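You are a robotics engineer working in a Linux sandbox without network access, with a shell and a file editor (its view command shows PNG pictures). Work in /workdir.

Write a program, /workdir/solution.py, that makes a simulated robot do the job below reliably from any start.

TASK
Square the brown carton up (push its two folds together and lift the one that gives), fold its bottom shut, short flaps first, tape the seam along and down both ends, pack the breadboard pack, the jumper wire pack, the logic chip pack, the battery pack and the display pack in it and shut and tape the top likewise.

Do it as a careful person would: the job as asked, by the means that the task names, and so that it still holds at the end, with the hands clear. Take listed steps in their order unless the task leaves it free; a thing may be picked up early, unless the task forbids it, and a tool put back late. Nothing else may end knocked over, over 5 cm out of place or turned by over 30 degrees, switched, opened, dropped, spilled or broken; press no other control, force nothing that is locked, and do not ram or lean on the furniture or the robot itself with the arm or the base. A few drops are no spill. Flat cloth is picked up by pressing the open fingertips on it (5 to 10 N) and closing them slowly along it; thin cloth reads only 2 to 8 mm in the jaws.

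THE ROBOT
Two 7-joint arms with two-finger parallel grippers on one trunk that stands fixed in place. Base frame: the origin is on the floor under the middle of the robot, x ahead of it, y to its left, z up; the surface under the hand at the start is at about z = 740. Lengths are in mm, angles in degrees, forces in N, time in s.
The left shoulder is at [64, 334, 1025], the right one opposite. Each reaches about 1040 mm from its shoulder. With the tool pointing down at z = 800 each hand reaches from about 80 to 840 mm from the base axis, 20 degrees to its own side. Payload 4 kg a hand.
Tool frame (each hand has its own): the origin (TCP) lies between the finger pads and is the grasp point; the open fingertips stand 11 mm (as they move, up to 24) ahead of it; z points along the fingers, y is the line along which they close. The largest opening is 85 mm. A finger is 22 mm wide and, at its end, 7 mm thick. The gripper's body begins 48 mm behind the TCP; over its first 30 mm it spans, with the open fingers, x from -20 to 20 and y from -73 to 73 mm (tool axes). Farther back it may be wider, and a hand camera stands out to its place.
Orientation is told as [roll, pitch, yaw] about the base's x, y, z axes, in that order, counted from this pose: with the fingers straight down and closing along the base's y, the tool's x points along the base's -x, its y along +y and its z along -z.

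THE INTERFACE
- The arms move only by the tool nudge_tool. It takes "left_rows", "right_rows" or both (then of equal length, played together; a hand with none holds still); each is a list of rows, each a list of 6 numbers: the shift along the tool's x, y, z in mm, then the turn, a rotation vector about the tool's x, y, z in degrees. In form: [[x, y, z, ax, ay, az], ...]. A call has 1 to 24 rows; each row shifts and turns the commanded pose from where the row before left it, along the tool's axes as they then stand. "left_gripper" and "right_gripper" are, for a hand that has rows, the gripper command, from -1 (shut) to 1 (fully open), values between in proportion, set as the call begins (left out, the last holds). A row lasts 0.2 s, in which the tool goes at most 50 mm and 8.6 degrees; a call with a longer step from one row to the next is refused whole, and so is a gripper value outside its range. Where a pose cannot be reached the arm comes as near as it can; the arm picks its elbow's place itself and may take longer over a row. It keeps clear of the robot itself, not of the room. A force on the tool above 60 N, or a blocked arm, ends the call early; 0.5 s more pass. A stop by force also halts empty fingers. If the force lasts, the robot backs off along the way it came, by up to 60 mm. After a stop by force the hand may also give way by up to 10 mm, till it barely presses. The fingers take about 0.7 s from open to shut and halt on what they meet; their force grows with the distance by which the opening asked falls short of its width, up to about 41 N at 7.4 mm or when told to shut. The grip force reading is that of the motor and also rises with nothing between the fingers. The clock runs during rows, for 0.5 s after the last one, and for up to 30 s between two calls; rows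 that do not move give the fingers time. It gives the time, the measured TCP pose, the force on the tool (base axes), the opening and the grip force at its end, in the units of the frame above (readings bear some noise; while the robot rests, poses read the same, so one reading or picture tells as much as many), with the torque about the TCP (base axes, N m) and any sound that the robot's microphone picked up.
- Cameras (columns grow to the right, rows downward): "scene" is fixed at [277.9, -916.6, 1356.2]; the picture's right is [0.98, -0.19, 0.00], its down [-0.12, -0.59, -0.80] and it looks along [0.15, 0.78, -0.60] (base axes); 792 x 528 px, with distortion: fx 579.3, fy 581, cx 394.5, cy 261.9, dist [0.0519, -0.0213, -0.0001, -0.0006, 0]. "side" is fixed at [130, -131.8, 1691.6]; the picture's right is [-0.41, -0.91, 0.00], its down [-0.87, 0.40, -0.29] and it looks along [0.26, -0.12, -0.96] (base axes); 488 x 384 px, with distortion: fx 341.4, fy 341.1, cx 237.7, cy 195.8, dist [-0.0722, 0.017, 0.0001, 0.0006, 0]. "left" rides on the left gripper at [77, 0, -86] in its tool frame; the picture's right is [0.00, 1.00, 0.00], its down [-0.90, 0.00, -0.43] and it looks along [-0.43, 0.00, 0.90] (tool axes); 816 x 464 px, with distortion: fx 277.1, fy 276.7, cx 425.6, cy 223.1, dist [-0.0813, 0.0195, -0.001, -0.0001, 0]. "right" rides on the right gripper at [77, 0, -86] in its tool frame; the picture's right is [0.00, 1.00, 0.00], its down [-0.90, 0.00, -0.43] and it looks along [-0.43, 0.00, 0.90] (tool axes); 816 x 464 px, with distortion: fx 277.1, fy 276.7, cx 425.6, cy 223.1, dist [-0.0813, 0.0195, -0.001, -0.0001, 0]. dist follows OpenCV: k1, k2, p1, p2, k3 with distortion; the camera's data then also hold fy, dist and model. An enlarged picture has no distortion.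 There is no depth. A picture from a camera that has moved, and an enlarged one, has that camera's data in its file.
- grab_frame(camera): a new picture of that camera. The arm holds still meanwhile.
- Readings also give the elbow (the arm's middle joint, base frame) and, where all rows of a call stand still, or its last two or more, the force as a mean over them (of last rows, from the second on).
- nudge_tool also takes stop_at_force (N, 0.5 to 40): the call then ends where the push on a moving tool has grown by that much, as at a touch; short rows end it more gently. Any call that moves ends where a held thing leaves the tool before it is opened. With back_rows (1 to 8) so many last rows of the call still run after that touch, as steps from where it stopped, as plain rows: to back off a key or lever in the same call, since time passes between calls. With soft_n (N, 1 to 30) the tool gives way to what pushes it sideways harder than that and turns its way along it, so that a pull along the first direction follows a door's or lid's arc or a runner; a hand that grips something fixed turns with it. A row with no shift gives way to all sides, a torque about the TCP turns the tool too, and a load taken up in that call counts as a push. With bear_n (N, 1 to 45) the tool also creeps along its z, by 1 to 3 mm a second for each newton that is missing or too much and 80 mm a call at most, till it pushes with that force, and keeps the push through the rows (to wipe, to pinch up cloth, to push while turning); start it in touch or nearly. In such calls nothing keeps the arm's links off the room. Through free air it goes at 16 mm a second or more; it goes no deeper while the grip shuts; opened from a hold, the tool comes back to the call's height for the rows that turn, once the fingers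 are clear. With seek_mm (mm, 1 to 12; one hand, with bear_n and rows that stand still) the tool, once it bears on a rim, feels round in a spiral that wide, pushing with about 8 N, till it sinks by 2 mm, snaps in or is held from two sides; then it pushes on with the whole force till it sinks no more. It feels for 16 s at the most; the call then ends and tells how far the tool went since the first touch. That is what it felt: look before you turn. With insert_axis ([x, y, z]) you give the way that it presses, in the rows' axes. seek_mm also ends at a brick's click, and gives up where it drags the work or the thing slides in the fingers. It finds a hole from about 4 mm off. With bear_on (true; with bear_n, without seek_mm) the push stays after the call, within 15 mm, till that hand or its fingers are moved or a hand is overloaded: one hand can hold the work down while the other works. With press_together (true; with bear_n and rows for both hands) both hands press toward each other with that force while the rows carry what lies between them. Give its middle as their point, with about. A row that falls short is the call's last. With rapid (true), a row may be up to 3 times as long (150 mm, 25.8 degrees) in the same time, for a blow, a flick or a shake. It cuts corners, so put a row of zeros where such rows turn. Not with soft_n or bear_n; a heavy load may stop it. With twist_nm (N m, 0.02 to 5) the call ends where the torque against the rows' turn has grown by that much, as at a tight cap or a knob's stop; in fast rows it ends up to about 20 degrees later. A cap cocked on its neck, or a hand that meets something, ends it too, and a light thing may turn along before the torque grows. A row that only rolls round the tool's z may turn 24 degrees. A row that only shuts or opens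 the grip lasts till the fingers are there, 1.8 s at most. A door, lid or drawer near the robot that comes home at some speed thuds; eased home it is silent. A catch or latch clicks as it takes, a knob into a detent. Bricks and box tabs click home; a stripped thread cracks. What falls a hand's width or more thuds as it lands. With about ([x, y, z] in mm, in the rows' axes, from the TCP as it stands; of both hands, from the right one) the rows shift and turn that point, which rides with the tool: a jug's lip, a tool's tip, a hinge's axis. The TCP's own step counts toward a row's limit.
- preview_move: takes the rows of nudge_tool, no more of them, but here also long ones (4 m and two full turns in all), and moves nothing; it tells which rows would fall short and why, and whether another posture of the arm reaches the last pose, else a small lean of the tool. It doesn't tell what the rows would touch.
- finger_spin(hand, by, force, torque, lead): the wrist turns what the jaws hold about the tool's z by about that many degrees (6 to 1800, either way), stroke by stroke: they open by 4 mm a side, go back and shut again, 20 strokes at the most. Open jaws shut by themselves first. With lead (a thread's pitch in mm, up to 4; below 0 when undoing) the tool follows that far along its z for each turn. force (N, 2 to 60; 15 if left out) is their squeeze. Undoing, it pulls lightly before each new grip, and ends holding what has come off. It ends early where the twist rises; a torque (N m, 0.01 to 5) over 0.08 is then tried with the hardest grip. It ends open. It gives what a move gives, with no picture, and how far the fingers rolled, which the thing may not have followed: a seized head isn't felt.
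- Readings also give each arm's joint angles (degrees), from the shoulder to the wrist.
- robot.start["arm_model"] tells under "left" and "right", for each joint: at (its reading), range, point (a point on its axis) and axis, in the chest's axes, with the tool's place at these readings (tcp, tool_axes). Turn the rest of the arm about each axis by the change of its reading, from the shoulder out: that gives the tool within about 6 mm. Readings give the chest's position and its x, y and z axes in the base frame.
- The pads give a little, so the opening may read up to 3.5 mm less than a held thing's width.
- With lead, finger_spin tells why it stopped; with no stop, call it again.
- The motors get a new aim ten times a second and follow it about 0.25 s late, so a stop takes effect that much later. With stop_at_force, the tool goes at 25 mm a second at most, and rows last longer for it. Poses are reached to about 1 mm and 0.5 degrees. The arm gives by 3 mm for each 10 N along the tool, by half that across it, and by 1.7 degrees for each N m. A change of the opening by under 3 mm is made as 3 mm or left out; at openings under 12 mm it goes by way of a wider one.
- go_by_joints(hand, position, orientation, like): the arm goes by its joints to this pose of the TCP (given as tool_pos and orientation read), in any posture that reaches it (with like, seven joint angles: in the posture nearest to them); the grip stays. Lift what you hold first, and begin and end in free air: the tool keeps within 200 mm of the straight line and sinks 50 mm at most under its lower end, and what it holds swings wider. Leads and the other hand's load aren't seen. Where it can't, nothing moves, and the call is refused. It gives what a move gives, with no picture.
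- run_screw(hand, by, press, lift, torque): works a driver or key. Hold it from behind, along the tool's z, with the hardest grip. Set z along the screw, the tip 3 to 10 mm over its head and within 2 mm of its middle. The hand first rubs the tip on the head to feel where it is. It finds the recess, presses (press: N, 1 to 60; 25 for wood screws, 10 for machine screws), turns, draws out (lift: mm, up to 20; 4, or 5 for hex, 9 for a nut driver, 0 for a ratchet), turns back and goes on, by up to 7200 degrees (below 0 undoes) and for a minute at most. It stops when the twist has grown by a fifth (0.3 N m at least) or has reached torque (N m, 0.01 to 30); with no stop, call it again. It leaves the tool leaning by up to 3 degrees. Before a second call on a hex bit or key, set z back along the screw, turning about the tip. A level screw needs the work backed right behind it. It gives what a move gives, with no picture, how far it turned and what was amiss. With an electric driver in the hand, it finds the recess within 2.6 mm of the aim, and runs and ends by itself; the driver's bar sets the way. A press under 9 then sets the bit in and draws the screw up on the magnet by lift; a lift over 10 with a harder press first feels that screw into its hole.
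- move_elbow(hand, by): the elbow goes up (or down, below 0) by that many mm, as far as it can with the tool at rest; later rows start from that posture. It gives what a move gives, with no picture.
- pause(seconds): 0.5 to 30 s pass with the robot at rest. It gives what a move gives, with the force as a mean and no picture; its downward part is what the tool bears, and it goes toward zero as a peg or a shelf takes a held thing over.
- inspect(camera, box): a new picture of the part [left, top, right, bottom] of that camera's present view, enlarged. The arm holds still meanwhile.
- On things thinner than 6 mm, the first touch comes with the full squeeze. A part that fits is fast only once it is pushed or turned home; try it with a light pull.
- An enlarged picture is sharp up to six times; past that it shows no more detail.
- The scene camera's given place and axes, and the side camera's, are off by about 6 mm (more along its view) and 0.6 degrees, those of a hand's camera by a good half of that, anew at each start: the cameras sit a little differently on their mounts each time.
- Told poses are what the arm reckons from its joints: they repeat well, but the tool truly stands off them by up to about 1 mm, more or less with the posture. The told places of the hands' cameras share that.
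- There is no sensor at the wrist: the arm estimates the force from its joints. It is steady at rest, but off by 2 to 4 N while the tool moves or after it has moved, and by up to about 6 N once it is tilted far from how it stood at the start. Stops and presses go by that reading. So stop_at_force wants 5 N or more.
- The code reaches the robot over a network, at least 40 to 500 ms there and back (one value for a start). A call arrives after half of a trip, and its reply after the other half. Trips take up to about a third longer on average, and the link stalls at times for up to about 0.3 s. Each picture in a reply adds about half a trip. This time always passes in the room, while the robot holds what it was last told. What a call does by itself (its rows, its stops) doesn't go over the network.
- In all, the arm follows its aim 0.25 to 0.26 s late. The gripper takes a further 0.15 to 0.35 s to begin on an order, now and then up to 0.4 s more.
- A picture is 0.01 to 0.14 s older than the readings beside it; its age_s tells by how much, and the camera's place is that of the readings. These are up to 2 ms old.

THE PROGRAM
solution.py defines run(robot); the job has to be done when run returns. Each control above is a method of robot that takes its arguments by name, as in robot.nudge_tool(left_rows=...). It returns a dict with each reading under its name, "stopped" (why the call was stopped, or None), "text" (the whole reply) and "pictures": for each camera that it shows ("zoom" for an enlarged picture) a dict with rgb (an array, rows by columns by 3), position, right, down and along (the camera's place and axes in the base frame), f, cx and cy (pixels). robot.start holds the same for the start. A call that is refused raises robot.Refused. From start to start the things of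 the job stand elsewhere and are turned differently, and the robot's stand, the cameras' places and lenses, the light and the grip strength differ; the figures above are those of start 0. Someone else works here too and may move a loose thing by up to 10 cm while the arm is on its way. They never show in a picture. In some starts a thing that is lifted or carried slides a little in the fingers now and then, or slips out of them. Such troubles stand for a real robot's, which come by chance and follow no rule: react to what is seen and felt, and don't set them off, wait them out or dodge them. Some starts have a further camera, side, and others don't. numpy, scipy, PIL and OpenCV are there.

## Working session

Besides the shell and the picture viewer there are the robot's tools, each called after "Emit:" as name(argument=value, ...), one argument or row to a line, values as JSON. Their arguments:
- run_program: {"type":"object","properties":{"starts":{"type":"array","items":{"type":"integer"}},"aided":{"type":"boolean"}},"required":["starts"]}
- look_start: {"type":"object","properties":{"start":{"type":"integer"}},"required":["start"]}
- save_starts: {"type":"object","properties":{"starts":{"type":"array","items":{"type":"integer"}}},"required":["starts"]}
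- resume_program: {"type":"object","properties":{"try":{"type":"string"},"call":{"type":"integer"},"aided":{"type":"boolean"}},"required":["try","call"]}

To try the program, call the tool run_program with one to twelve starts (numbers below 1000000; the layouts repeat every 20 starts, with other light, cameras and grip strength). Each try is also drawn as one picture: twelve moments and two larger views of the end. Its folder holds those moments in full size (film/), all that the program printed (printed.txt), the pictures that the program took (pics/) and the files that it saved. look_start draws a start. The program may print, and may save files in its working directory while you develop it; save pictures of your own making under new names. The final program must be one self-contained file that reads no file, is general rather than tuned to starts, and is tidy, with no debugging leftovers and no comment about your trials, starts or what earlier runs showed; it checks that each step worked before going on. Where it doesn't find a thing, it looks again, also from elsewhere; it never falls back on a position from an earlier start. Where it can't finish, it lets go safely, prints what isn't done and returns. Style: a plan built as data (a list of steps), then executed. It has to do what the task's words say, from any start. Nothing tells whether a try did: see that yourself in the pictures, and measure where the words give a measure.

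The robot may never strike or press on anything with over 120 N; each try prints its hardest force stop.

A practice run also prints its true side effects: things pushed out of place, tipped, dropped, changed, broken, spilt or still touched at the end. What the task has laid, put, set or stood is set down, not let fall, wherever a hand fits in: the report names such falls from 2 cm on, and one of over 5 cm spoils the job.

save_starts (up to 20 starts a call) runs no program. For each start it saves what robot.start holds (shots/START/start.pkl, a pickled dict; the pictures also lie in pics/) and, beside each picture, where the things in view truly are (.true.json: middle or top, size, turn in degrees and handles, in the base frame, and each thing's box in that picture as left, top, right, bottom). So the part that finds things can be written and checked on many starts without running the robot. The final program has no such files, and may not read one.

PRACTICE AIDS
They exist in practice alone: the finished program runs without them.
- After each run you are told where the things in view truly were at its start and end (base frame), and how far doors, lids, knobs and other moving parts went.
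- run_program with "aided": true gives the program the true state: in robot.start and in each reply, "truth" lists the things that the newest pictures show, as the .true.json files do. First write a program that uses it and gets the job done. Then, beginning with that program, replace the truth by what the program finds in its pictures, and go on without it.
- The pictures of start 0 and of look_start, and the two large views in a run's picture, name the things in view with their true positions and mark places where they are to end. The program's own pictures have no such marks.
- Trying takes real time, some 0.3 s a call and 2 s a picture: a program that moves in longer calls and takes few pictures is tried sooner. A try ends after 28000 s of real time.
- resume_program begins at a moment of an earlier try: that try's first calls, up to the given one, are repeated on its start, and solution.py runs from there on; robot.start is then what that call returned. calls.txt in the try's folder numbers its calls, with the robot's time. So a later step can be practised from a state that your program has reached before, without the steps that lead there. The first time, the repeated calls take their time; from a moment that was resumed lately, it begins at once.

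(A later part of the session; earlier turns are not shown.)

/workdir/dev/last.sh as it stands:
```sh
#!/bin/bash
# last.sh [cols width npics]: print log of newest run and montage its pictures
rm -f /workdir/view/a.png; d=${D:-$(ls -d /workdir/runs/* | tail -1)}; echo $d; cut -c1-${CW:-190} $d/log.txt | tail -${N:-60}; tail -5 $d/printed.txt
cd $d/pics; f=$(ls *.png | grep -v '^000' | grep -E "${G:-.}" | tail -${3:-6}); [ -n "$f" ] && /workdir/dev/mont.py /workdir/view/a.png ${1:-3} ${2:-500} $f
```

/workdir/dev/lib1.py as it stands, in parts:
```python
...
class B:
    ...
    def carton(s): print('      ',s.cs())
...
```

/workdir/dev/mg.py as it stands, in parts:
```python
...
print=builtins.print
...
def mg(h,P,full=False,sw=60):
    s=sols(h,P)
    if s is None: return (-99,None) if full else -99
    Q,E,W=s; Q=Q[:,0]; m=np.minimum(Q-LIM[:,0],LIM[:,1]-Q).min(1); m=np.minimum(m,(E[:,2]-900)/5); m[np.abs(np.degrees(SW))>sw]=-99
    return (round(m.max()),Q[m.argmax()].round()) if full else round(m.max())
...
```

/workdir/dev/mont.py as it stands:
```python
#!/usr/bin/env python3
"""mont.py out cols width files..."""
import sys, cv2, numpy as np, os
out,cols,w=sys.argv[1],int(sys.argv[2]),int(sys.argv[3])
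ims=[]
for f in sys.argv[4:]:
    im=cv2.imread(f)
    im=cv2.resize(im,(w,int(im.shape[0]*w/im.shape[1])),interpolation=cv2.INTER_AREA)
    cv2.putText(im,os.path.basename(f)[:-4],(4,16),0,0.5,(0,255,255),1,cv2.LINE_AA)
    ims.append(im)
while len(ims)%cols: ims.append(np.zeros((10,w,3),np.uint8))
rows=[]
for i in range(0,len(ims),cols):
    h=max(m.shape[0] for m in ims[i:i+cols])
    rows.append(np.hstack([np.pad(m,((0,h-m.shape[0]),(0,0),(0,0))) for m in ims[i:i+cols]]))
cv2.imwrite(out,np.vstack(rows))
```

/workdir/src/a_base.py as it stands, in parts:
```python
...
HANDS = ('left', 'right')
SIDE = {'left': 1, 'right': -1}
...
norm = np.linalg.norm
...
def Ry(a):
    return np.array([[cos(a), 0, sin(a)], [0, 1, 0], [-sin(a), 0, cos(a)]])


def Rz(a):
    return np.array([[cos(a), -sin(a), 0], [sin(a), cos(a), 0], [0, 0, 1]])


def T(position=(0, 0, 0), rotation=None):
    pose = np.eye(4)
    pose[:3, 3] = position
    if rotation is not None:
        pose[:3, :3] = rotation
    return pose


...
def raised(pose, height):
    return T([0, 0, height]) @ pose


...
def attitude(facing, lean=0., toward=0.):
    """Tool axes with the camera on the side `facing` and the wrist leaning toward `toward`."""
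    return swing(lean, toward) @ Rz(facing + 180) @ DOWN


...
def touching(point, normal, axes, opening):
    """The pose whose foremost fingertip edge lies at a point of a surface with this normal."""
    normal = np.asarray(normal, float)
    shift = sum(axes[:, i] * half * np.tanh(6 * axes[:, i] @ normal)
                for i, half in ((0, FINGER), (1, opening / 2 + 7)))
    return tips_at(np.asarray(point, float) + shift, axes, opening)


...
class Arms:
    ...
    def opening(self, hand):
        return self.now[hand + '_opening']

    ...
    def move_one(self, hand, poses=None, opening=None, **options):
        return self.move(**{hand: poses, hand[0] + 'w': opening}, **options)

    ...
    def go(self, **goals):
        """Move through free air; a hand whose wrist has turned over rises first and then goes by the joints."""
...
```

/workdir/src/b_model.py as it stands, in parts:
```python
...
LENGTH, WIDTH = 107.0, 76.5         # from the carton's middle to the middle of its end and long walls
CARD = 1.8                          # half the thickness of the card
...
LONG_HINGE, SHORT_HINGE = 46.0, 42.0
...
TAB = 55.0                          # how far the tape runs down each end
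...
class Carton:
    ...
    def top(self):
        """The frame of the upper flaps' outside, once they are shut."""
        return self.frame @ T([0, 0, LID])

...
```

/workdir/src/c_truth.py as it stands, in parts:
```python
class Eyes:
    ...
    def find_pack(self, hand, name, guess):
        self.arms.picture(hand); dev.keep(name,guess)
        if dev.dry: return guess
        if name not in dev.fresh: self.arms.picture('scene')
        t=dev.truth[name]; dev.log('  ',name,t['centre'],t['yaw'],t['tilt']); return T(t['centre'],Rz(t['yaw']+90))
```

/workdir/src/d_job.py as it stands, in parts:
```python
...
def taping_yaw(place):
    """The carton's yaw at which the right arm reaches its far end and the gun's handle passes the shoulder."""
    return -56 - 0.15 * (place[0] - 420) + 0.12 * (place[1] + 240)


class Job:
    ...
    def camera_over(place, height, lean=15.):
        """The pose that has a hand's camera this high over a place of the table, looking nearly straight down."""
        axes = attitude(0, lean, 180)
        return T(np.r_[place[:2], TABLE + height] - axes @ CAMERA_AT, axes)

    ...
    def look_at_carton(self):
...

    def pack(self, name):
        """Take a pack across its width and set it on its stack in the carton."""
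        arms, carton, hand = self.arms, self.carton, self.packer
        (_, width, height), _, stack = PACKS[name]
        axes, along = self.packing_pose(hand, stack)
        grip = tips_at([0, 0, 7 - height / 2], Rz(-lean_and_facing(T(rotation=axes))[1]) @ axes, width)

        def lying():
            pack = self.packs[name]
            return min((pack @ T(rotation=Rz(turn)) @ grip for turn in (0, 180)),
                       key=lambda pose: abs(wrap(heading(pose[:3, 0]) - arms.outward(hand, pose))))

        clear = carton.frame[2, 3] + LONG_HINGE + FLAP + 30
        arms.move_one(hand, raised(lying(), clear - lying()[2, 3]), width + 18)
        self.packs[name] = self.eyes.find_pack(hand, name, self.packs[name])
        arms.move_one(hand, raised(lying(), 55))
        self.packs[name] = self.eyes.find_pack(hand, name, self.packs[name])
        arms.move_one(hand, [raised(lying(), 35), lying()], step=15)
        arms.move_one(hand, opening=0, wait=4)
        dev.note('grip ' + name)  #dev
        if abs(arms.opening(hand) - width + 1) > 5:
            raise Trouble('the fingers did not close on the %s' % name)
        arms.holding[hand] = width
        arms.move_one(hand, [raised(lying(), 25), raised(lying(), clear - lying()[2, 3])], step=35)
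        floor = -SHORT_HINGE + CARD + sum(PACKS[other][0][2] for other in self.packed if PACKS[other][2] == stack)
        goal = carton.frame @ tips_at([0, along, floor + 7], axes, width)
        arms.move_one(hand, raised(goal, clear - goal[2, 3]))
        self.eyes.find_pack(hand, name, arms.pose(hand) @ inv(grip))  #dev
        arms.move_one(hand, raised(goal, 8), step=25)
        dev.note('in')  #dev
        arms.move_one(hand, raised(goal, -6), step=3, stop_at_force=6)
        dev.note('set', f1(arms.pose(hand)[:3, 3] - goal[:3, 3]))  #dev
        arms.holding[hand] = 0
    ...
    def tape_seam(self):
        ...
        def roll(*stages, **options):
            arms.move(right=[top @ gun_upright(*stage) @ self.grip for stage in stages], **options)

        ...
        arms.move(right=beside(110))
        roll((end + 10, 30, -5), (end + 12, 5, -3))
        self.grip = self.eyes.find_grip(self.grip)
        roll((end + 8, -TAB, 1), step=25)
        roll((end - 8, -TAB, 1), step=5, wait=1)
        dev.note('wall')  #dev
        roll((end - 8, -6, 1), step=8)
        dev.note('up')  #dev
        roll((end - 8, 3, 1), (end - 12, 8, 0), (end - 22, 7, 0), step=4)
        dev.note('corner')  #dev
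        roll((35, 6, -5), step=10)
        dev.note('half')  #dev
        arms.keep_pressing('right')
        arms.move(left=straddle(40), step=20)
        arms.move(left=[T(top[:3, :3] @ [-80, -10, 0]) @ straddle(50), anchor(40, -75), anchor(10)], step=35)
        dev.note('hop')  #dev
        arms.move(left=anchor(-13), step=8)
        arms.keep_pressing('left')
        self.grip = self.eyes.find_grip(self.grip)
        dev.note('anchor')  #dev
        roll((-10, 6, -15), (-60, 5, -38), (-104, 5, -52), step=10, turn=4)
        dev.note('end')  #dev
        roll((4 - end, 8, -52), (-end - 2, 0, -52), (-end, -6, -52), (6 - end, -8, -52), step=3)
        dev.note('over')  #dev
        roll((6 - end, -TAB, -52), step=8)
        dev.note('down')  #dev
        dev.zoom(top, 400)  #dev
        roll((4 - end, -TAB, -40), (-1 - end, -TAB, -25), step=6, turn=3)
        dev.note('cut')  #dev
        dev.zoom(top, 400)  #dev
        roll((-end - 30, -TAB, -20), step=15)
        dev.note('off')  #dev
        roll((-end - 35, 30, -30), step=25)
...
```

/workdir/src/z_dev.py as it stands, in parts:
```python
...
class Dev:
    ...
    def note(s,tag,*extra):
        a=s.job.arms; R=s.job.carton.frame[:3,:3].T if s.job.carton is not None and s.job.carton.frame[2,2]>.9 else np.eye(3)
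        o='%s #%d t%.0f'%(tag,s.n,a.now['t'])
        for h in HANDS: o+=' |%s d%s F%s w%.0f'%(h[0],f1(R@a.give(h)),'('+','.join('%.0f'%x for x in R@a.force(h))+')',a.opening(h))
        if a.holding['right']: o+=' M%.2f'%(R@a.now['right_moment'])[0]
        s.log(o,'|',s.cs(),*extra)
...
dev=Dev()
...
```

```bash
cd /workdir && cat dev/dry.py | head -70; cat runs/044_start2/log.txt | tail -42 | cut -c1-200; cat runs/044_start2/printed.txt | tail; ls dev/extra.py
```

```text
"""dry.py: run solution.py on an ideal robot, tracking joint margins"""
import sys,pickle,runpy,os,builtins
import lib1,col
from lib1 import *
print=builtins.print
class Dry:
    class Refused(Exception): pass
    def __init__(s,start,truth=()):
        s.start=pickle.load(open('/workdir/shots/%d/start.pkl'%start,'rb')); s.t=0; s.truth=list(truth)
        s.P={h:T(s.start[h+'_tool_pos'],rpy2R(s.start[h+'_orientation'])) for h in HANDS}
        s.q={h:np.array(s.start[h+'_joint angles']) for h in HANDS}; s.w={h:85. for h in HANDS}; s.low={h:99 for h in HANDS}; s.n=0; s.held=None
    def tag(s):
        import traceback
        return [f.name+':%d'%f.lineno for f in traceback.extract_stack() if f.filename=='<string>' and f.name not in('call','move','move_one','both','roll','run','main','steps','go')][-2:]
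    W={}; H=[]
    def warn(s,h,m,q):
        t=s.tag(); k=(t[-1].split(':')[0],h,s.G['dev'].end)
        if k not in s.W or m<s.W[k][0]: s.W[k]=(m,t,s.n+1,q)
    def rep(s):
        r=dict(t=s.t,text='',stopped=None,truth=s.truth,pictures={}); s.n+=1
        for h in HANDS:
            r.update({h+'_tool_pos':s.P[h][:3,3].copy(),h+'_orientation':R2rpy(s.P[h][:3,:3]),h+'_wrist_force':[0,0,0],h+'_opening':s.w[h],h+'_joint angles':s.q[h],h+'_gripper_force':0,h+'_moment':[0,0,0]})
        return r
    def track(s,h,far=False):
        S=sols(h,s.P[h])
        if S is None: return -99
        Q=S[0].reshape(-1,7); Q=s.q[h]+wrap(Q-s.q[h]); m=np.minimum(Q-LIM[:,0],LIM[:,1]-Q).min(1)
        d=np.linalg.norm(Q-s.q[h],axis=1); i=(d-(0 if far else 1.2)*np.minimum(m,20)).argmin(); s.q[h]=Q[i]; return m[i]
    def nudge_tool(s,**a):
        lo={h:(99,0) for h in HANDS}; near=(99,)
        for h in HANDS:
            if h+'_gripper' in a: s.w[h]=42.5*(a[h+'_gripper']+1)
        n=len(a.get('left_rows',a.get('right_rows')))
        for k in range(n):
            for h in HANDS:
                if h+'_rows' not in a: continue
                r=a[h+'_rows'][k]
                s.P[h]=s.P[h]@T(r[:3],Rot.from_rotvec(r[3:],degrees=True).as_matrix()); m=s.track(h)
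                if m<lo[h][0]: lo[h]=m,s.q[h]
            A={h:col.arm(h,s.P[h],s.q[h],s.w[h]) for h in HANDS}
            if s.held is not None: A['right']=np.vstack([A['right'],col.put(col.gun(),s.P['right']@inv(s.held))])
            g=col.gap(A['left'],A['right'])
            if g[0]<near[0]: near=g
        for h in HANDS:
            if lo[h][0]<3: s.warn(h,lo[h][0],np.round(lo[h][1]))
        if near[0]<7: s.warn('gap',near[0],np.round(near[1]))
        s.H.append((s.n+1,s.tag()[-1],[np.round(s.q[h]).astype(int) for h in HANDS])); s.t+=.8+.2*n; return s.rep()
    def go_by_joints(s,hand,position,orientation,like=None):
        s.P[hand]=T(position,rpy2R(orientation)); old=s.q[hand]
        if like is not None: s.q[hand]=np.array(like)
        s.track(hand,True); s.t+=1+np.abs(old-s.q[hand]).max()/30; return s.rep()
    def pause(s,seconds): s.t+=seconds; return s.rep()
    def grab_frame(s,camera): r=s.rep(); r['pictures']={camera:s.start['pictures'].get(camera)}; return r
    def inspect(s,camera,box): r=s.rep(); r['pictures']={'zoom':s.start['pictures'].get(camera)}; return r
if __name__=='__main__':
    os.makedirs('/tmp/dry',exist_ok=True); os.chdir('/tmp/dry'); open('log.txt','w')
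    import json,glob
    st=int(sys.argv[1]); tr=[t for f in glob.glob('/workdir/shots/%d/pics/*.true.json'%st) for t in json.load(open(f))['things']]
    rb=Dry(st,tr)
    if len(sys.argv)>2: exec(sys.argv[2])
    runpy.run_path('/workdir/solution.py')['run'](rb); print('t',rb.t,'calls',rb.n)
    print(''.join(l for l in open('log.txt') if 'fly' in l and 'margin' in l))
down #132 t277 |l d(0.0,0.0,0.0) F(3,3,1) w85 |r d(0.0,0.0,0.0) F(2,-1,-2) w22 M-0.05 | C(387,-167,861)y-147 t90 (3.3,1.5,2.4)
  gun ('(4.3,1.5,0.0)', -0.0)
== 9 turn the carton on its end (after call 135, t282)
  carton #138 (428.5,-232.0,861.0) yaw -56.6 moved (1.0,-0.5,0.0) 0.2 skew -0.8 flaps (90.3,90.2,90.0,90.0)
  J#140 right [-66  94 -75  80  11  76 171]
beside #140 t297 |l d(0.5,0.1,0.0) F(2,5,4) w56 |r d(-0.1,0.0,-1.1) F(0,-1,-5) w56 | C(387,-167,861)y-147 t90
clamped #141 t298 |l d(-6.7,0.4,-0.1) F(-14,4,7) w58 |r d(11.0,0.4,-1.6) F(15,-0,-6) w57 | C(388,-168,861)y-146 t90
lifted #142 t299 |l d(-8.0,0.4,-2.9) F(-10,6,2) w58 |r d(10.3,-0.8,-2.5) F(14,-2,-6) w57 | C(388,-167,883)y-147 t89
  J#143 left [  -8   85  -56   83  147  -50 -134]
turned #143 t304 |l d(-5.0,6.8,-1.9) F(-11,11,5) w58 |r d(8.7,-3.3,-2.2) F(15,-6,-3) w57 | C(428,-158,872)y-142 t90
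set #144 t305 |l d(-4.7,6.8,-0.4) F(-10,12,8) w58 |r d(8.6,-3.6,-1.2) F(13,-8,-2) w57 | C(428,-159,849)y-125 t90
  TXT#145 stopped in row 3 (left hand): the held thing left the tool; the commanded pose is now the measured one
== 10 turn the carton on its bottom (after call 147, t309)
  J#149 left [ -15   61  -65   88  141  -57 -151]
  carton #154 (432.0,-234.5,848.5) yaw -84.8 moved (2.0,0.5,-1.4) 0.2 skew -1.0 flaps (90.3,90.1,90.0,90.0)
  J#156 left [  39   45   13  124 -124   59  175]
beside #156 t335 |l d(0.9,0.5,0.7) F(5,0,4) w56 |r d(-0.3,0.4,-0.3) F(0,-1,-3) w56 | C(425,-158,849)y-85 t91
clamped #157 t337 |l d(1.2,8.7,-0.1) F(1,15,7) w58 |r d(3.1,-9.1,-0.7) F(1,-15,-3) w57 | C(426,-157,849)y-84 t91
lifted #158 t338 |l d(1.7,9.5,-3.1) F(2,14,2) w57 |r d(2.6,-8.5,-1.2) F(2,-15,-6) w57 | C(427,-157,870)y-71 t90
turned #159 t342 |l d(-2.1,7.4,-2.4) F(-2,15,6) w58 |r d(3.6,-8.8,-0.6) F(7,-14,-2) w57 | C(403,-163,810)y19 t90
set #160 t344 |l d(-1.3,4.7,9.3) F(-3,13,30) w58 |r d(3.1,-11.4,1.0) F(4,-19,-1) w58 | C(404,-166,796)y18 t93
  TXT#161 stopped in row 3 (left hand): the held thing left the tool; the commanded pose is now the measured one
== 11 turn the carton for packing (after call 163, t348)
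  carton #166 (429.0,-236.0,787.0) yaw -71.4 moved (-1.0,-1.0,-0.8) -1.4 skew 1.3 flaps (0.1,1.1,0.4,-0.0)
pinched #169 t363 |l d(-2.3,1.5,0.2) F(1,2,-0) w85 |r d(-0.4,0.3,0.2) F(1,-1,0) w4 | C(402,-162,787)y19 t90
  carton #175 (428.0,-234.5,787.0) yaw -19.7 moved (-2.0,0.5,-0.8) 0.3 skew 1.2 flaps (0.1,-0.2,0.4,-0.0)
== 12 pack the breadboard pack (after call 175, t376)
   breadboard pack [575.0, 95.0, 753.0] 95.0 0
   breadboard pack [575.0, 95.0, 753.0] 95.0 0
grip breadboard pack #181 t385 |l d(-1.4,0.1,-2.2) F(0,1,4) w55 |r d(0.4,0.4,0.3) F(1,0,-0) w40 | C(355,-210,787)y70 t90
   breadboard pack [440.0, -200.0, 923.0] -20.0 1
in #185 t392 |l d(-0.5,0.2,0.8) F(0,-0,1) w55 |r d(0.5,0.4,0.3) F(1,-0,-0) w40 | C(355,-210,787)y70 t90
  TXT#186 stopped in row 5 (left hand): touch
set #186 t394 |l d(0.0,0.0,0.0) F(-1,-1,2) w55 |r d(0.0,0.0,0.0) F(1,-0,-0) w40 | C(355,-210,787)y70 t90 (0.2,0.7,-1.7)
out #188 t398 |l d(-1.0,0.3,0.4) F(2,-0,0) w64 |r d(0.0,0.0,-0.1) F(1,-0,-0) w40 | C(355,-210,787)y70 t90
   breadboard pack [439.0, -202.0, 756.0] -20.0 0
== 13 pack the jumper wire pack (after call 189, t398)
   jumper wire pack [577.0, 180.0, 758.0] 95.0 0
   jumper wire pack [560.0, 122.0, 758.0] 99.0 0
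grip jumper wire pack #195 t413 |l d(0.3,-0.7,-0.5) F(1,1,5) w33 |r d(-0.1,-0.0,0.0) F(1,-1,-0) w40 | C(355,-210,787)y70 t90
TROUBLE the fingers did not close on the jumper wire pack ['pack:876']
trouble #195 t413 |l d(0.3,-0.7,-0.5) F(1,1,5) w33 |r d(-0.1,-0.0,0.0) F(1,-1,-0) w40 | C(355,-210,787)y70 t90 [34.5, 61.0, 35.2, 67.9, -36.8, 75.9, -5.3] [-23.9, 26.1, -7.6, 76.7, -4.7, 83.4, -52.2]ls: cannot access 'dev/extra.py': No such file or directory
```

```bash
cd /workdir && cat dev/mg.py dev/kin2.py dev/col.py; cat > /tmp/t1.py <<'E'
from mg import *
for place in [(390,-235),(430,-235),(480,-235),(390,-290),(480,-290)]:
  for name,y0,y1,z0,z1 in (('T2',taping_yaw(place)+90,5,861,849),('T3',5,20,849,787)):
    for h in HANDS:
      o=[]
      for first in (-80,-65,-50,-35,-20,-10):
        m=99
        for s in np.linspace(0,1,7):
            fr=T([*place,z0+(z1-z0)*s+25],Rz(y0+s*(y1-y0))@Ry(90*s))
            out=np.array([0,SIDE[h],0]); axes=Ry(first)@attitude(-90*SIDE[h],58,90*SIDE[h])
            m=min(m,mg(h,fr@touching(out*(WIDTH+CARD),out,axes,56)))
        o.append(int(m))
      print(place,name,h,o)
E
./py /tmp/t1.py
```

```text
import sys,numpy as np,builtins
from kin2 import sols,LIM,SW
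print=builtins.print
G={}; exec(open('/workdir/src/a_base.py').read()+open('/workdir/src/b_model.py').read()+open('/workdir/src/d_job.py').read(),G); globals().update({k:v for k,v in G.items() if not k.startswith('__')})
def mg(h,P,full=False,sw=60):
    s=sols(h,P)
    if s is None: return (-99,None) if full else -99
    Q,E,W=s; Q=Q[:,0]; m=np.minimum(Q-LIM[:,0],LIM[:,1]-Q).min(1); m=np.minimum(m,(E[:,2]-900)/5); m[np.abs(np.degrees(SW))>sw]=-99
    return (round(m.max()),Q[m.argmax()].round()) if full else round(m.max())
PL=((385,-235),(385,-285),(430,-235),(430,-285),(480,-235),(480,-285))
import numpy as np
from lib1 import *
from builtins import print
import kin
L1,L2,L3=421.,314.5,309.5
SH={'left':np.array([60,330,1025.]),'right':np.array([60,-330,1025.])}
SG={'left':np.array([-1,1,1,1,1,1,1]),'right':np.array([1,1,-1,1,-1,1,-1])}
LIM=kin.LIM
def chain(h,q):
    q=np.array(q)*SG[h]; return Rz(q[0])@Ry(q[1])@Rz(q[2])@Ry(q[3])@Rz(q[4])@Ry(q[5])@Rz(q[6])
RT={h:chain(h,kin.M[h]['at']).T@np.array(kin.M[h]['tool_axes']).T for h in SH}
RT={h:np.round(RT[h]) for h in RT}
SW=np.radians(np.arange(-120,121,5.))
def wrap(a): return (a+180)%360-180
def sols(h,P):
    """array [swivel, flip(2), 7], elbow positions; None if out of reach"""
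    W=P[:3,3]-L3*P[:3,2]; d=W-SH[h]; D=np.linalg.norm(d)
    c4=(D*D-L1*L1-L2*L2)/(2*L1*L2)
    if abs(c4)>1: return None
    q4=np.degrees(np.arccos(c4)); n=d/D; up=np.array([0,0,1.])-n*n[2]; up/=np.linalg.norm(up); sd=np.cross(n,up)
    a=(L1*L1-L2*L2+D*D)/(2*D); r=np.sqrt(L1*L1-a*a)
    E=a*n+r*(np.cos(SW)[:,None]*up+np.sin(SW)[:,None]*sd); u=E/L1; f=(d-E)/L2
    y=np.cross(u,f); y/=np.linalg.norm(y,axis=1,keepdims=True)
    q1=np.arctan2(u[:,1],u[:,0]); q2=np.arccos(u[:,2]); y2=np.stack([-np.sin(q1),np.cos(q1),0*q1],1)
    q3=np.arctan2(np.sum(np.cross(y2,y)*u,1),np.sum(y2*y,1))
    R4=np.stack([np.cross(y,f),y,f],2); Mx=np.transpose(R4,(0,2,1))@(P[:3,:3]@RT[h].T)
    q6=np.arccos(np.clip(Mx[:,2,2],-1,1)); q5=np.arctan2(Mx[:,1,2],Mx[:,0,2]); q7=np.arctan2(Mx[:,2,1],-Mx[:,2,0])
    Q=np.degrees(np.stack([q1,q2,q3,0*q1+np.radians(q4),q5,q6,q7],1))
    Q2=Q.copy(); Q2[:,4]+=180; Q2[:,5]*=-1; Q2[:,6]+=180
    return wrap(np.stack([Q,Q2],1)*SG[h]),E+SH[h],W
def margin(h,P,flip=None,roll=True):
    s=sols(h,P)
    if s is None: return -99,None
    Q,E,W=s; m=np.minimum(Q-LIM[:,0],LIM[:,1]-Q)
    if not roll: m=m[:,:,:6]
    m=m.min(2); m=np.minimum(m,((E[:,2]-860)/5)[:,None])
    if flip is not None: m[:,1-flip]=-99
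    i=np.unravel_index(m.argmax(),m.shape); return m[i],Q[i]
if __name__=='__main__':
    print(RT)
    for h in SH: print(margin(h,kin.fk(h,kin.M[h]['at'])[0]))
"""sphere models"""
from lib1 import *
def hand(w):
    S=[]; a=tip_ahead(w)
    for s in (1,-1):
        for z in (a-5,a-15,a-25):
            for x in (-6,6): S.append((x,s*(w/2+4),z,5))
        o=63+(75-63)*w/85
        for t in (0,.33,.66,1):
            for x in (-10,10): S.append((x,s*((w/2+12)*(1-t)+(o-10)*t),-22-48*t,10))
    for z in (-75,-100,-130): S.append((0,0,z,38))
    for y in (-8,8):
        for z in (-98,-115): S.append((-44,y,z,13))
    S.append((84,0,-102,22)); S.append((55,0,-110,12))
    for y in (-25,25): S.append((60,y,-155,25))
    for z in (-170,-205,-240,-275,-309): S.append((0,0,z,47))
    return np.array(S,float)
def gun():
    S=[]
    for a in range(0,360,30):
        for z in (-14,14): S.append((37+40*cos(a),7+40*sin(a),z,15))
    for z in (-16,0,14): S.append((141.5,-51.5,z,12.5))
    for t in (.25,.5,.75): S.append((141.5-70*t,-51.5+25*t,-20,10))
    for x in range(-140,-30,20): S.append((x,-19,0,14))
    return np.array(S,float)
def put(S,P): return np.c_[S[:,:3]@P[:3,:3].T+P[:3,3],S[:,3]]
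def limb(a,b,r,n=7): return np.array([list(a+(b-a)*t)+[r] for t in np.linspace(0,1,n)])
def gap(A,B):
    d=np.linalg.norm(A[:,None,:3]-B[None,:,:3],axis=2)-A[:,None,3]-B[None,:,3]; i,j=np.unravel_index(d.argmin(),d.shape); return d[i,j],A[i,:3],B[j,:3]
def arm(h,P,q,w):
    sg=SG[h]; a,b=np.radians(q[0]*sg[0]),np.radians(q[1]*sg[1]); E=SH[h]+L1*np.array([np.cos(a)*np.sin(b),np.sin(a)*np.sin(b),np.cos(b)]); W=P[:3,3]-L3*P[:3,2]
    return np.vstack([put(hand(w),P),limb(W,E,48),limb(E,SH[h],52)])
(390, -235) T2 left [7, 8, 9, 9, 9, 9]
(390, -235) T2 right [27, 26, 22, 23, 16, 12]
(390, -235) T3 left [2, -1, 6, 9, 14, 18]
(390, -235) T3 right [23, 22, 21, 11, 2, -3]
(430, -235) T2 left [10, 11, 12, 12, 13, 13]
(430, -235) T2 right [27, 24, 22, 19, 11, 7]
(430, -235) T3 left [0, 2, 11, 14, 20, 24]
(430, -235) T3 right [27, 25, 15, 4, -6, -12]
(480, -235) T2 left [11, 15, 15, 16, 17, 19]
(480, -235) T2 right [25, 23, 22, 12, 3, -1]
(480, -235) T3 left [3, 8, 18, 22, 27, 30]
(480, -235) T3 right [28, 17, 5, -8, -26, -99]
(390, -290) T2 left [16, 17, 17, 18, 18, 18]
(390, -290) T2 right [26, 24, 23, 15, 8, 4]
(390, -290) T3 left [7, 1, 5, 17, 21, 24]
(390, -290) T3 right [26, 23, 14, 4, -5, -11]
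(480, -290) T2 left [10, 13, 16, 21, 26, 28]
(480, -290) T2 right [25, 24, 14, 3, -6, -11]
(480, -290) T3 left [-3, 2, 14, 23, 33, 37]
(480, -290) T3 right [21, 10, -3, -19, -99, -99]
```

```bash
cd /workdir && python3 - <<'E'
s=open('src/d_job.py').read()
s=s.replace("roll((end - 8, 3, 1), (end - 12, 8, 0), (end - 22, 7, 0), step=4)","roll((end - 8, 4, 1), (end - 11, 10, 0), (end - 20, 9.5, 0), (end - 30, 7, 0), step=4)")
s=s.replace("roll((4 - end, 8, -52), (-end - 2, 0, -52), (-end, -6, -52), (6 - end, -8, -52), step=3)","roll((10 - end, 7, -52), (2 - end, 5, -52), (-end - 10, 2, -52), (-end - 10, -9, -52), (7 - end, -10, -52), step=4)")
s=s.replace("roll((6 - end, -TAB, -52), step=8)","roll((7 - end, -TAB, -52), step=8)")
old=s[s.index("        arms.move_one(hand, raised(lying(), 55))\n"):s.index("        floor = -SHORT_HINGE")]
new='''        for attempt in range(6):
            before = lying()
            arms.move_one(hand, raised(before, 55), width + 18)
            self.packs[name] = self.eyes.find_pack(hand, name, self.packs[name])
            if norm(lying()[:3, 3] - before[:3, 3]) > 8:
                continue
            arms.move_one(hand, [raised(lying(), 35), lying()], step=15)
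            arms.move_one(hand, opening=0, wait=4)
            dev.note('grip ' + name)  #dev
            if abs(arms.opening(hand) - width + 1) > 5:
                arms.move_one(hand, opening=width + 18, wait=3)
                continue
            arms.holding[hand] = width
            try:
                arms.move_one(hand, [raised(lying(), 25), raised(lying(), clear - lying()[2, 3])], step=35)
                break
            except Dropped:
                dev.note('dropped')  #dev
'''
s=s.replace(old,new)
s=s.replace("    def pack(self, name):","    def pack(self, name):",1)
open('src/d_job.py','w').write(s)
E
cat > dev/extra.py <<'E'
def before(job): dev.zooms=True
def after(job):
    job.look_at_carton()
    a=job.arms; top=job.carton.top()
    a.go(left=top@T([0,0,0],Rz(-90))@job.camera_over([-230,0],-740+110,-20) if False else a.aimed['left'])
E
./res 044_start2 12; ./py dev/lay.py >/dev/null 2>&1; cat dev/lay.py
```

```text
044_start2 call 175
import json,glob,numpy as np,cv2
def things(i):
    d={}
    for f in glob.glob('/workdir/shots/%d/pics/*.true.json'%i):
        for t in json.load(open(f))['things']: d[t['name']]=t
    return d
if __name__=='__main__':
    ims=[]
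    for i in range(20):
        d=things(i); im=np.full((330,420,3),255,np.uint8)
        def px(p): return (int((350-p[1])*.36),int((850-p[0])*.4))
        def poly(c,yaw,pts,col):
            a=np.radians(yaw); R=np.array([[np.cos(a),-np.sin(a)],[np.sin(a),np.cos(a)]])
            cv2.polylines(im,[np.array([px(np.array(c[:2])+R@p) for p in pts])],True,col,1)
        for x in range(200,801,100): cv2.line(im,px((x,350)),px((x,-800)),(225,225,225)); cv2.putText(im,str(x),px((x,350)),0,.3,(0,0,0))
        for y in range(-700,301,100): cv2.line(im,px((850,y)),px((50,y)),(225,225,225)); cv2.putText(im,str(y),px((60,y+30)),0,.3,(0,0,0))
        for n,t in d.items():
            c=t.get('centre'); 
            if n=='brown carton': poly(c,t['yaw']+90,[(-122,106),(122,106),(122,-256),(-122,-256)],(20,80,150)); cv2.circle(im,px(c),2,(20,80,150),-1)
            elif n=='red tape gun': poly(c,t['yaw'],[(-153,-30),(-153,-8),(-17,-8),(0,45),(37,61),(75,45),(153,-50),(141,-63),(37,-47)],(0,0,255))
            elif 'brown carton' in n: pass
            elif c is not None and 'size' in t:
                s=t['size']; poly(c,t.get('yaw',0),[(-s[0]/2,-s[1]/2),(s[0]/2,-s[1]/2),(s[0]/2,s[1]/2),(-s[0]/2,s[1]/2)],(0,0,0) if 'tray' in n else (200,100,0) if 'pack' in n else (0,160,0))
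        poly((410,-210),0,[(-78,109),(78,109),(78,-109),(-78,-109)],(255,0,255))
        cv2.putText(im,str(i),(380,20),0,.6,(0,0,0)); ims.append(im)
    cv2.imwrite('/workdir/view/a.png',np.vstack([np.hstack(ims[k:k+4]) for k in range(0,20,4)]))
```

Emit:
resume_program(
  try="044_start2",
  call=175,
  aided=true,
)

```text
start 2: the program ran to its end; ended at 667 s after 167 calls; force stops 0; side effects: none; picture: runs/045_start2/film.png
truly, at the start (base frame, mm): brown carton middle [473.0, -131.0, 742.0], turned -85.0 degrees; breadboard pack middle [575.0, 95.0, 753.0], turned 95.0 degrees; brown carton inside top [434.0, -134.0, 818.0], turned -85.0 degrees; jumper wire pack middle [577.0, 180.0, 758.0], turned 95.0 degrees; logic chip pack middle [460.0, 82.0, 756.0], turned 95.0 degrees; battery pack middle [475.0, 168.0, 757.0], turned 95.0 degrees; display pack middle [384.0, 160.0, 755.0], turned 95.0 degrees; black goods tray middle [491.0, 127.0, 746.0], turned 95.0 degrees; brown carton back wall middle [486.0, -280.0, 751.0], turned to 178.0 degrees (shut 90.0, open 0.0); orange resistor module middle [578.0, 348.0, 767.0], turned -90.0 degrees; brown carton back bottom flap middle [403.0, -288.0, 751.0], turned to 0.0 degrees (shut 90.0, open 0.0); brown carton back top flap middle [570.0, -273.0, 751.0], turned to 0.0 degrees (shut 90.0, open 0.0); link module middle [629.0, 348.0, 767.0], turned -90.0 degrees; brown resistor module middle [578.0, 393.0, 767.0], turned -90.0 degrees; brown carton left wall middle [471.0, -101.0, 748.0], turned to 2.0 degrees (shut 90.0, open 0.0); transistor module middle [680.0, 348.0, 767.0], turned -90.0 degrees
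truly, at the end (base frame, mm): brown carton middle [383.0, -168.0, 787.0], turned 33.0 degrees; breadboard pack middle [456.0, -212.0, 756.0], turned -56.0 degrees; brown carton inside top [425.0, -232.0, 748.0], turned 33.0 degrees; jumper wire pack middle [382.0, -261.0, 761.0], turned 124.0 degrees; logic chip pack middle [382.0, -262.0, 787.0], turned 124.0 degrees; battery pack middle [454.0, -213.0, 778.0], turned -56.0 degrees; display pack middle [455.0, -212.0, 802.0], turned -56.0 degrees; brown carton front top flap middle [404.0, -200.0, 833.0], turned to 90.3 degrees (shut 90.0, open 0.0); brown carton right top flap middle [484.0, -194.0, 829.0], turned to 90.0 degrees (shut 90.0, open 0.0); red tape gun middle [507.0, -494.0, 769.0], turned 1.0 degrees; brown carton left top flap middle [369.0, -269.0, 829.0], turned to 90.0 degrees (shut 90.0, open 0.0); brown carton back top flap middle [449.0, -263.0, 833.0], turned to 90.2 degrees (shut 90.0, open 0.0); brown carton back wall middle [470.0, -295.0, 787.0], turned to 91.3 degrees (shut 90.0, open 0.0); brown carton right wall middle [516.0, -173.0, 787.0], turned to 88.7 degrees (shut 90.0, open 0.0); brown carton front bottom flap middle [404.0, -200.0, 742.0], turned to 90.0 degrees (shut 90.0, open 0.0); brown carton left wall middle [337.0, -290.0, 787.0], turned to 88.7 degrees (shut 90.0, open 0.0)
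truly, parts that move: brown carton back wall turns from 90 (shut) to 0 (open) degrees: 178 at the start, 45 to 178 on the way, 91.3 at the end; brown carton back bottom flap turns from 90 (shut) to 0 (open) degrees: 0 at the start, -0.2 to 90.3 on the way, 90 at the end; brown carton back top flap turns from 90 (shut) to 0 (open) degrees: 0 at the start, -1.2 to 90.3 on the way, 90.2 at the end; brown carton left wall turns from 90 (shut) to 0 (open) degrees: 2 at the start, 2 to 135 on the way, 88.7 at the end; brown carton left bottom flap turns from 90 (shut) to 0 (open) degrees: 0 at the start, 0 to 124.1 on the way, 89.7 at the end; brown carton front bottom flap turns from 90 (shut) to 0 (open) degrees: 0 at the start, 0 to 90.3 on the way, 90 at the end; brown carton left top flap turns from 90 (shut) to 0 (open) degrees: 0 at the start, 0 to 100 on the way, 90 at the end; brown carton front top flap turns from 90 (shut) to 0 (open) degrees: 0 at the start, -0.8 to 90.3 on the way, 90.3 at the end
```

```bash
cd /workdir; N=200 CW=170 G=zoom dev/last.sh 4 480 8 | grep -v '^   [a-z]' | cut -c1-175 | tail -75
```

```text
in #231 t465 |l d(-0.2,0.1,0.6) F(0,-0,0) w50 |r d(-0.0,0.1,0.1) F(-0,-1,-1) w40 | C(355,-209,787)y70 t90
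  TXT#232 stopped in row 5 (left hand): touch
set #232 t466 |l d(0.0,0.0,0.0) F(1,0,2) w50 |r d(0.0,0.0,0.0) F(-0,-0,-1) w40 | C(355,-209,787)y70 t90 (-0.8,0.4,-0.6)
out #234 t470 |l d(-0.2,0.2,0.1) F(2,-1,1) w58 |r d(0.0,0.0,0.0) F(-0,-1,-1) w40 | C(355,-209,787)y70 t90
== 16 pack the display pack (after call 235, t470)
grip display pack #241 t480 |l d(0.4,-0.1,0.1) F(1,1,1) w39 |r d(0.0,0.0,0.0) F(0,-0,-2) w40 | C(355,-209,787)y70 t90
in #245 t487 |l d(0.1,0.1,-0.4) F(1,0,2) w39 |r d(0.0,0.0,0.0) F(0,-0,-1) w40 | C(356,-209,787)y70 t90
  TXT#246 stopped in row 5 (left hand): touch
set #246 t489 |l d(0.0,0.0,0.0) F(1,-1,2) w39 |r d(0.0,0.0,0.0) F(1,-0,-1) w40 | C(356,-209,787)y70 t90 (0.4,-0.6,4.3)
out #248 t492 |l d(-0.5,0.5,-0.5) F(1,-0,0) w48 |r d(0.0,-0.1,0.0) F(1,-0,-2) w40 | C(356,-209,787)y70 t90
== 17 turn the carton for the short top flaps (after call 249, t492)
  carton #251 (428.8,-234.8,787.0) yaw -20.3 moved (0.8,-0.2,-0.8) -0.6 skew 0.9 flaps (0.1,0.1,0.4,1.4)
== 18 fold the short top flaps (after call 251, t494)
  carton #252 (428.8,-234.8,787.0) yaw -20.3 moved (0.0,0.0,-0.8) 0.0 skew 0.9 flaps (0.1,0.1,0.4,1.4)
beside #254 t500 |l d(-0.5,1.0,0.1) F(1,-1,0) w0 |r d(-0.1,0.6,-0.1) F(0,0,-2) w0 | C(356,-209,787)y70 t90
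bent #255 t503 |l d(-0.1,-0.3,1.6) F(2,1,5) w0 |r d(-0.1,0.7,1.6) F(1,-2,1) w0 | C(356,-209,787)y70 t90 ltf=100 rtf=100
== 19 turn the carton for the long top flaps (after call 260, t520)
  carton #263 (428.8,-234.8,787.0) yaw -20.3 moved (0.0,0.0,-0.8) 0.0 skew 0.9 flaps (0.1,0.1,59.3,59.3)
pinched #266 t535 |l d(-0.3,0.1,-1.0) F(4,1,0) w85 |r d(0.5,0.3,0.5) F(1,0,-0) w4 | C(356,-209,787)y70 t90 ltf=59 rtf=59
  carton #272 (429.2,-235.0,787.0) yaw -56.5 moved (-0.8,0.0,-0.8) 0.4 skew 1.1 flaps (0.1,-0.1,59.2,59.2)
== 20 fold the long top flaps (after call 272, t546)
  carton #273 (429.2,-235.0,787.0) yaw -56.5 moved (0.0,0.0,-0.8) 0.0 skew 1.1 flaps (0.1,-0.1,59.2,59.2)
bridge #276 t551 |l d(-0.2,-0.3,-0.8) F(2,1,1) w60 |r d(0.1,0.9,1.5) F(2,-1,5) w86 | C(386,-172,787)y33 t90
n20 #277 t554 |l d(0.3,-1.0,5.3) F(-2,1,10) w61 |r d(-0.1,0.8,1.6) F(2,-1,4) w86 | C(386,-172,787)y33 t90 ftf=20
  J#278 left [ 52  35  -3 106 -21   0  23]
n50 #278 t556 |l d(-0.5,-0.9,2.5) F(0,3,8) w60 |r d(-0.2,0.8,1.6) F(2,-1,5) w85 | C(386,-172,787)y33 t90 ftf=50
n90 #281 t560 |l d(-0.1,-0.8,8.8) F(-2,3,14) w61 |r d(-0.4,0.6,1.0) F(-0,-0,-2) w60 | C(386,-172,787)y33 t90
f35 #283 t564 |l d(-0.1,-0.6,8.8) F(-2,3,14) w62 |r d(3.0,0.7,2.2) F(6,-1,1) w60 | C(386,-172,787)y33 t90 btf=31
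f68 #284 t566 |l d(0.2,-0.6,8.8) F(-1,3,13) w61 |r d(3.5,1.3,3.3) F(8,-0,3) w61 | C(386,-172,787)y33 t90 btf=66
  TXT#286 stopped in row 7 (left hand): the held thing left the tool; the commanded pose is now the measured one
f90 #288 t571 |l d(-0.2,-0.2,-0.1) F(2,2,1) w60 |r d(0.6,0.7,3.8) F(2,-1,10) w62 | C(383,-168,787)y33 t90 ftf=51
  TXT#290 stopped in row 5 (right hand): the held thing left the tool; the commanded pose is now the measured one
== 21 take the tape gun (after call 291, t580)
  gun ('(4.1,2.3,0.0)', -0.8)
  J#294 right [-65  36 -37 129 -14  -7  52]
  gun None
  grip ('(3.1,-0.8,-4.6)', 'lean 34.5')
gun #300 t592 |l d(0.1,-0.3,-0.1) F(2,3,2) w60 |r d(0.1,-0.0,-0.4) F(0,-1,-4) w22 M-0.13 | C(383,-168,787)y33 t90 btf=51 ftf=51 ltf=88 rtf=88
== 22 tape the top (after call 300, t592)
  carton #302 (426.2,-231.0,787.0) yaw -56.5 moved (-3.0,4.0,-0.8) 0.0 skew 1.1 flaps (51.1,51.1,87.9,87.9)
straddle #304 t598 |l d(2.5,-0.4,10.3) F(3,2,15) w87 |r d(-0.1,-0.3,-0.2) F(1,-1,-4) w22 M-0.20 | C(383,-168,787)y33 t90 btf=88
  grip ('(3.5,-0.7,-4.9)', 'lean 34.6')
  TXT#309 heard: rip
wall #309 t606 |l d(2.4,-0.0,9.9) F(1,2,16) w87 |r d(0.7,1.8,1.5) F(-1,4,-6) w22 M0.46 | C(382,-168,787)y33 t90 btf=88
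  TXT#310 heard: snap, rip
up #310 t608 |l d(2.3,-0.1,9.9) F(1,2,16) w87 |r d(0.6,2.1,1.3) F(-0,3,-7) w22 M0.29 | C(382,-168,787)y33 t90 btf=88
  TXT#311 heard: rip
corner #311 t611 |l d(1.7,0.8,8.9) F(1,3,15) w87 |r d(0.1,0.7,2.3) F(-1,1,0) w22 M-0.40 | C(382,-168,787)y33 t90
  TXT#312 heard: rip, rip
half #312 t614 |l d(1.6,0.8,8.8) F(1,3,15) w87 |r d(0.1,0.0,2.6) F(-1,1,1) w22 M-0.22 | C(382,-168,787)y33 t90
  TXT#313 stopped in row 3 (left hand): the held thing left the tool; the commanded pose is now the measured one
  J#315 left [ 66  37  12 117  18 -19 -22]
  TXT#315 heard: rip
hop #315 t619 |l d(0.3,0.3,-0.4) F(2,4,1) w85 |r d(-0.3,0.7,2.9) F(-0,-0,1) w22 M-0.56 | C(382,-168,787)y33 t90
  grip ('(3.5,-0.8,-3.2)', 'lean 34.1')
anchor #317 t620 |l d(0.1,0.2,11.2) F(-3,4,18) w86 |r d(-0.5,0.5,2.8) F(-0,0,1) w22 M-0.51 | C(382,-168,787)y33 t90
  TXT#318 heard: rip, rip, rip, rip
  TXT#319 heard: rip
end #319 t628 |l d(0.3,-0.1,11.2) F(-3,3,18) w86 |r d(-0.5,0.2,0.2) F(1,1,-4) w22 M0.40 | C(382,-168,787)y33 t90
  TXT#320 heard: rip
over #320 t632 |l d(0.4,-0.0,11.2) F(-3,3,18) w86 |r d(-1.1,-0.9,-1.7) F(-1,-5,-7) w22 M-0.86 | C(383,-168,787)y33 t90
  TXT#321 heard: rip, snap, rip
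down #321 t634 |l d(0.5,0.1,11.2) F(-3,3,18) w86 |r d(-1.0,-0.5,-1.1) F(-0,-5,-6) w22 M-0.94 | C(383,-168,787)y33 t90
  TXT#323 heard: snap
cut #323 t638 |l d(0.6,0.1,11.1) F(-2,4,17) w86 |r d(-2.4,-3.2,1.5) F(0,-10,0) w22 M-1.00 | C(383,-168,787)y33 t90
off #325 t639 |l d(0.6,0.1,11.2) F(-2,4,17) w86 |r d(-1.1,0.1,-0.5) F(1,2,-7) w22 M-0.49 | C(383,-168,787)y33 t90
away #328 t644 |l d(-0.6,0.1,-0.4) F(2,1,2) w85 |r d(-1.2,-0.2,-0.8) F(1,-1,-6) w22 M-0.09 | C(383,-168,787)y33 t90
== 23 put the tape gun back (after call 328, t644)
  J#330 right [-74  45 -48 134 -29 -16  75]
  grip ('(3.7,-1.4,-6.3)', 'lean 34.9')
  TXT#333 stopped in row 4 (right hand): touch
down #333 t652 |l d(0.0,0.0,0.0) F(2,2,2) w85 |r d(0.0,0.0,0.0) F(1,-0,-2) w22 M-0.11 | C(383,-168,787)y33 t90 (1.4,1.0,3.0)
  gun ('(4.1,1.3,0.0)', 0.3)
  J#338 left [ 60  18   4 120  21  -3 -22]
  carton #341 (426.5,-231.5,787.0) yaw -56.8 moved (0.2,-0.5,-0.8) -0.4 skew 1.2 flaps (90.3,90.2,90.0,90.0)
```

View /workdir/runs/045_start2/film.png

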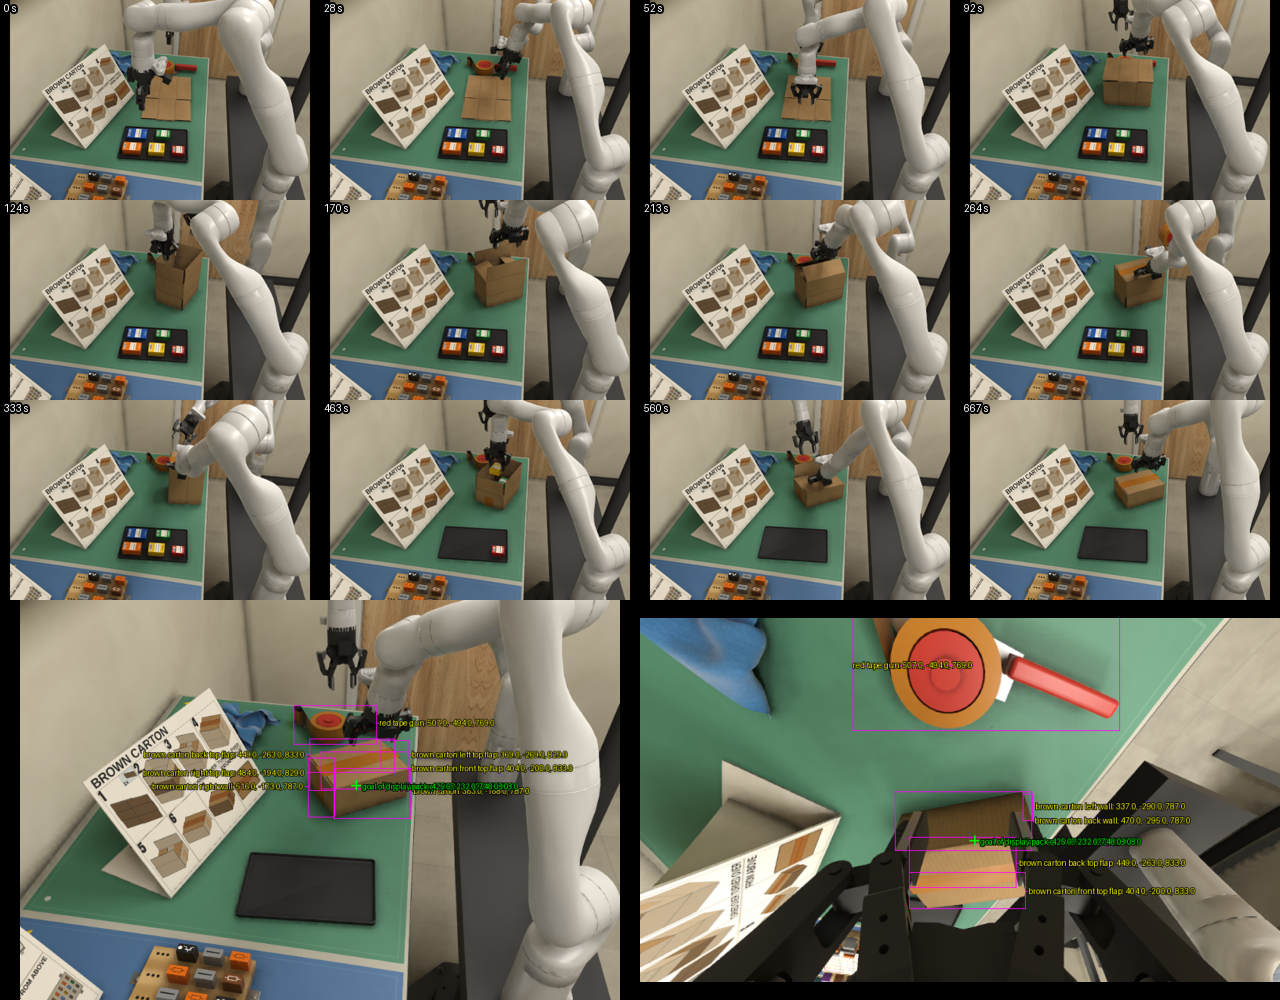

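```bash
cd /workdir && ls runs/045_start2/pics | tail -30 | grep png | tr '\n' ' '; ls runs/045_start2/film; grep -n "snap" runs/04[245]*/log.txt | cut -c1-120
```

```text
315_left.png 316_left.png 322_zoom.png 329_zoom.png 337_right.png 339_right.png 345_right.png 347_left.png 352_right.png 362_right.png 368_zoom.png 370_zoom.png 377_right.png 382_right.png 388_left.png 00_0s.png
01_28s.png
02_52s.png
03_92s.png
04_124s.png
05_170s.png
06_213s.png
07_264s.png
08_333s.png
09_463s.png
10_560s.png
11_667s.png
runs/042_start17/log.txt:70:  TXT#105 heard: snap
runs/044_start13/log.txt:81:  TXT#121 heard: snap
runs/044_start2/log.txt:86:  TXT#123 heard: snap
runs/045_start2/log.txt:87:  TXT#310 heard: snap, rip
runs/045_start2/log.txt:104:  TXT#321 heard: rip, snap, rip
runs/045_start2/log.txt:106:  TXT#323 heard: snap
```

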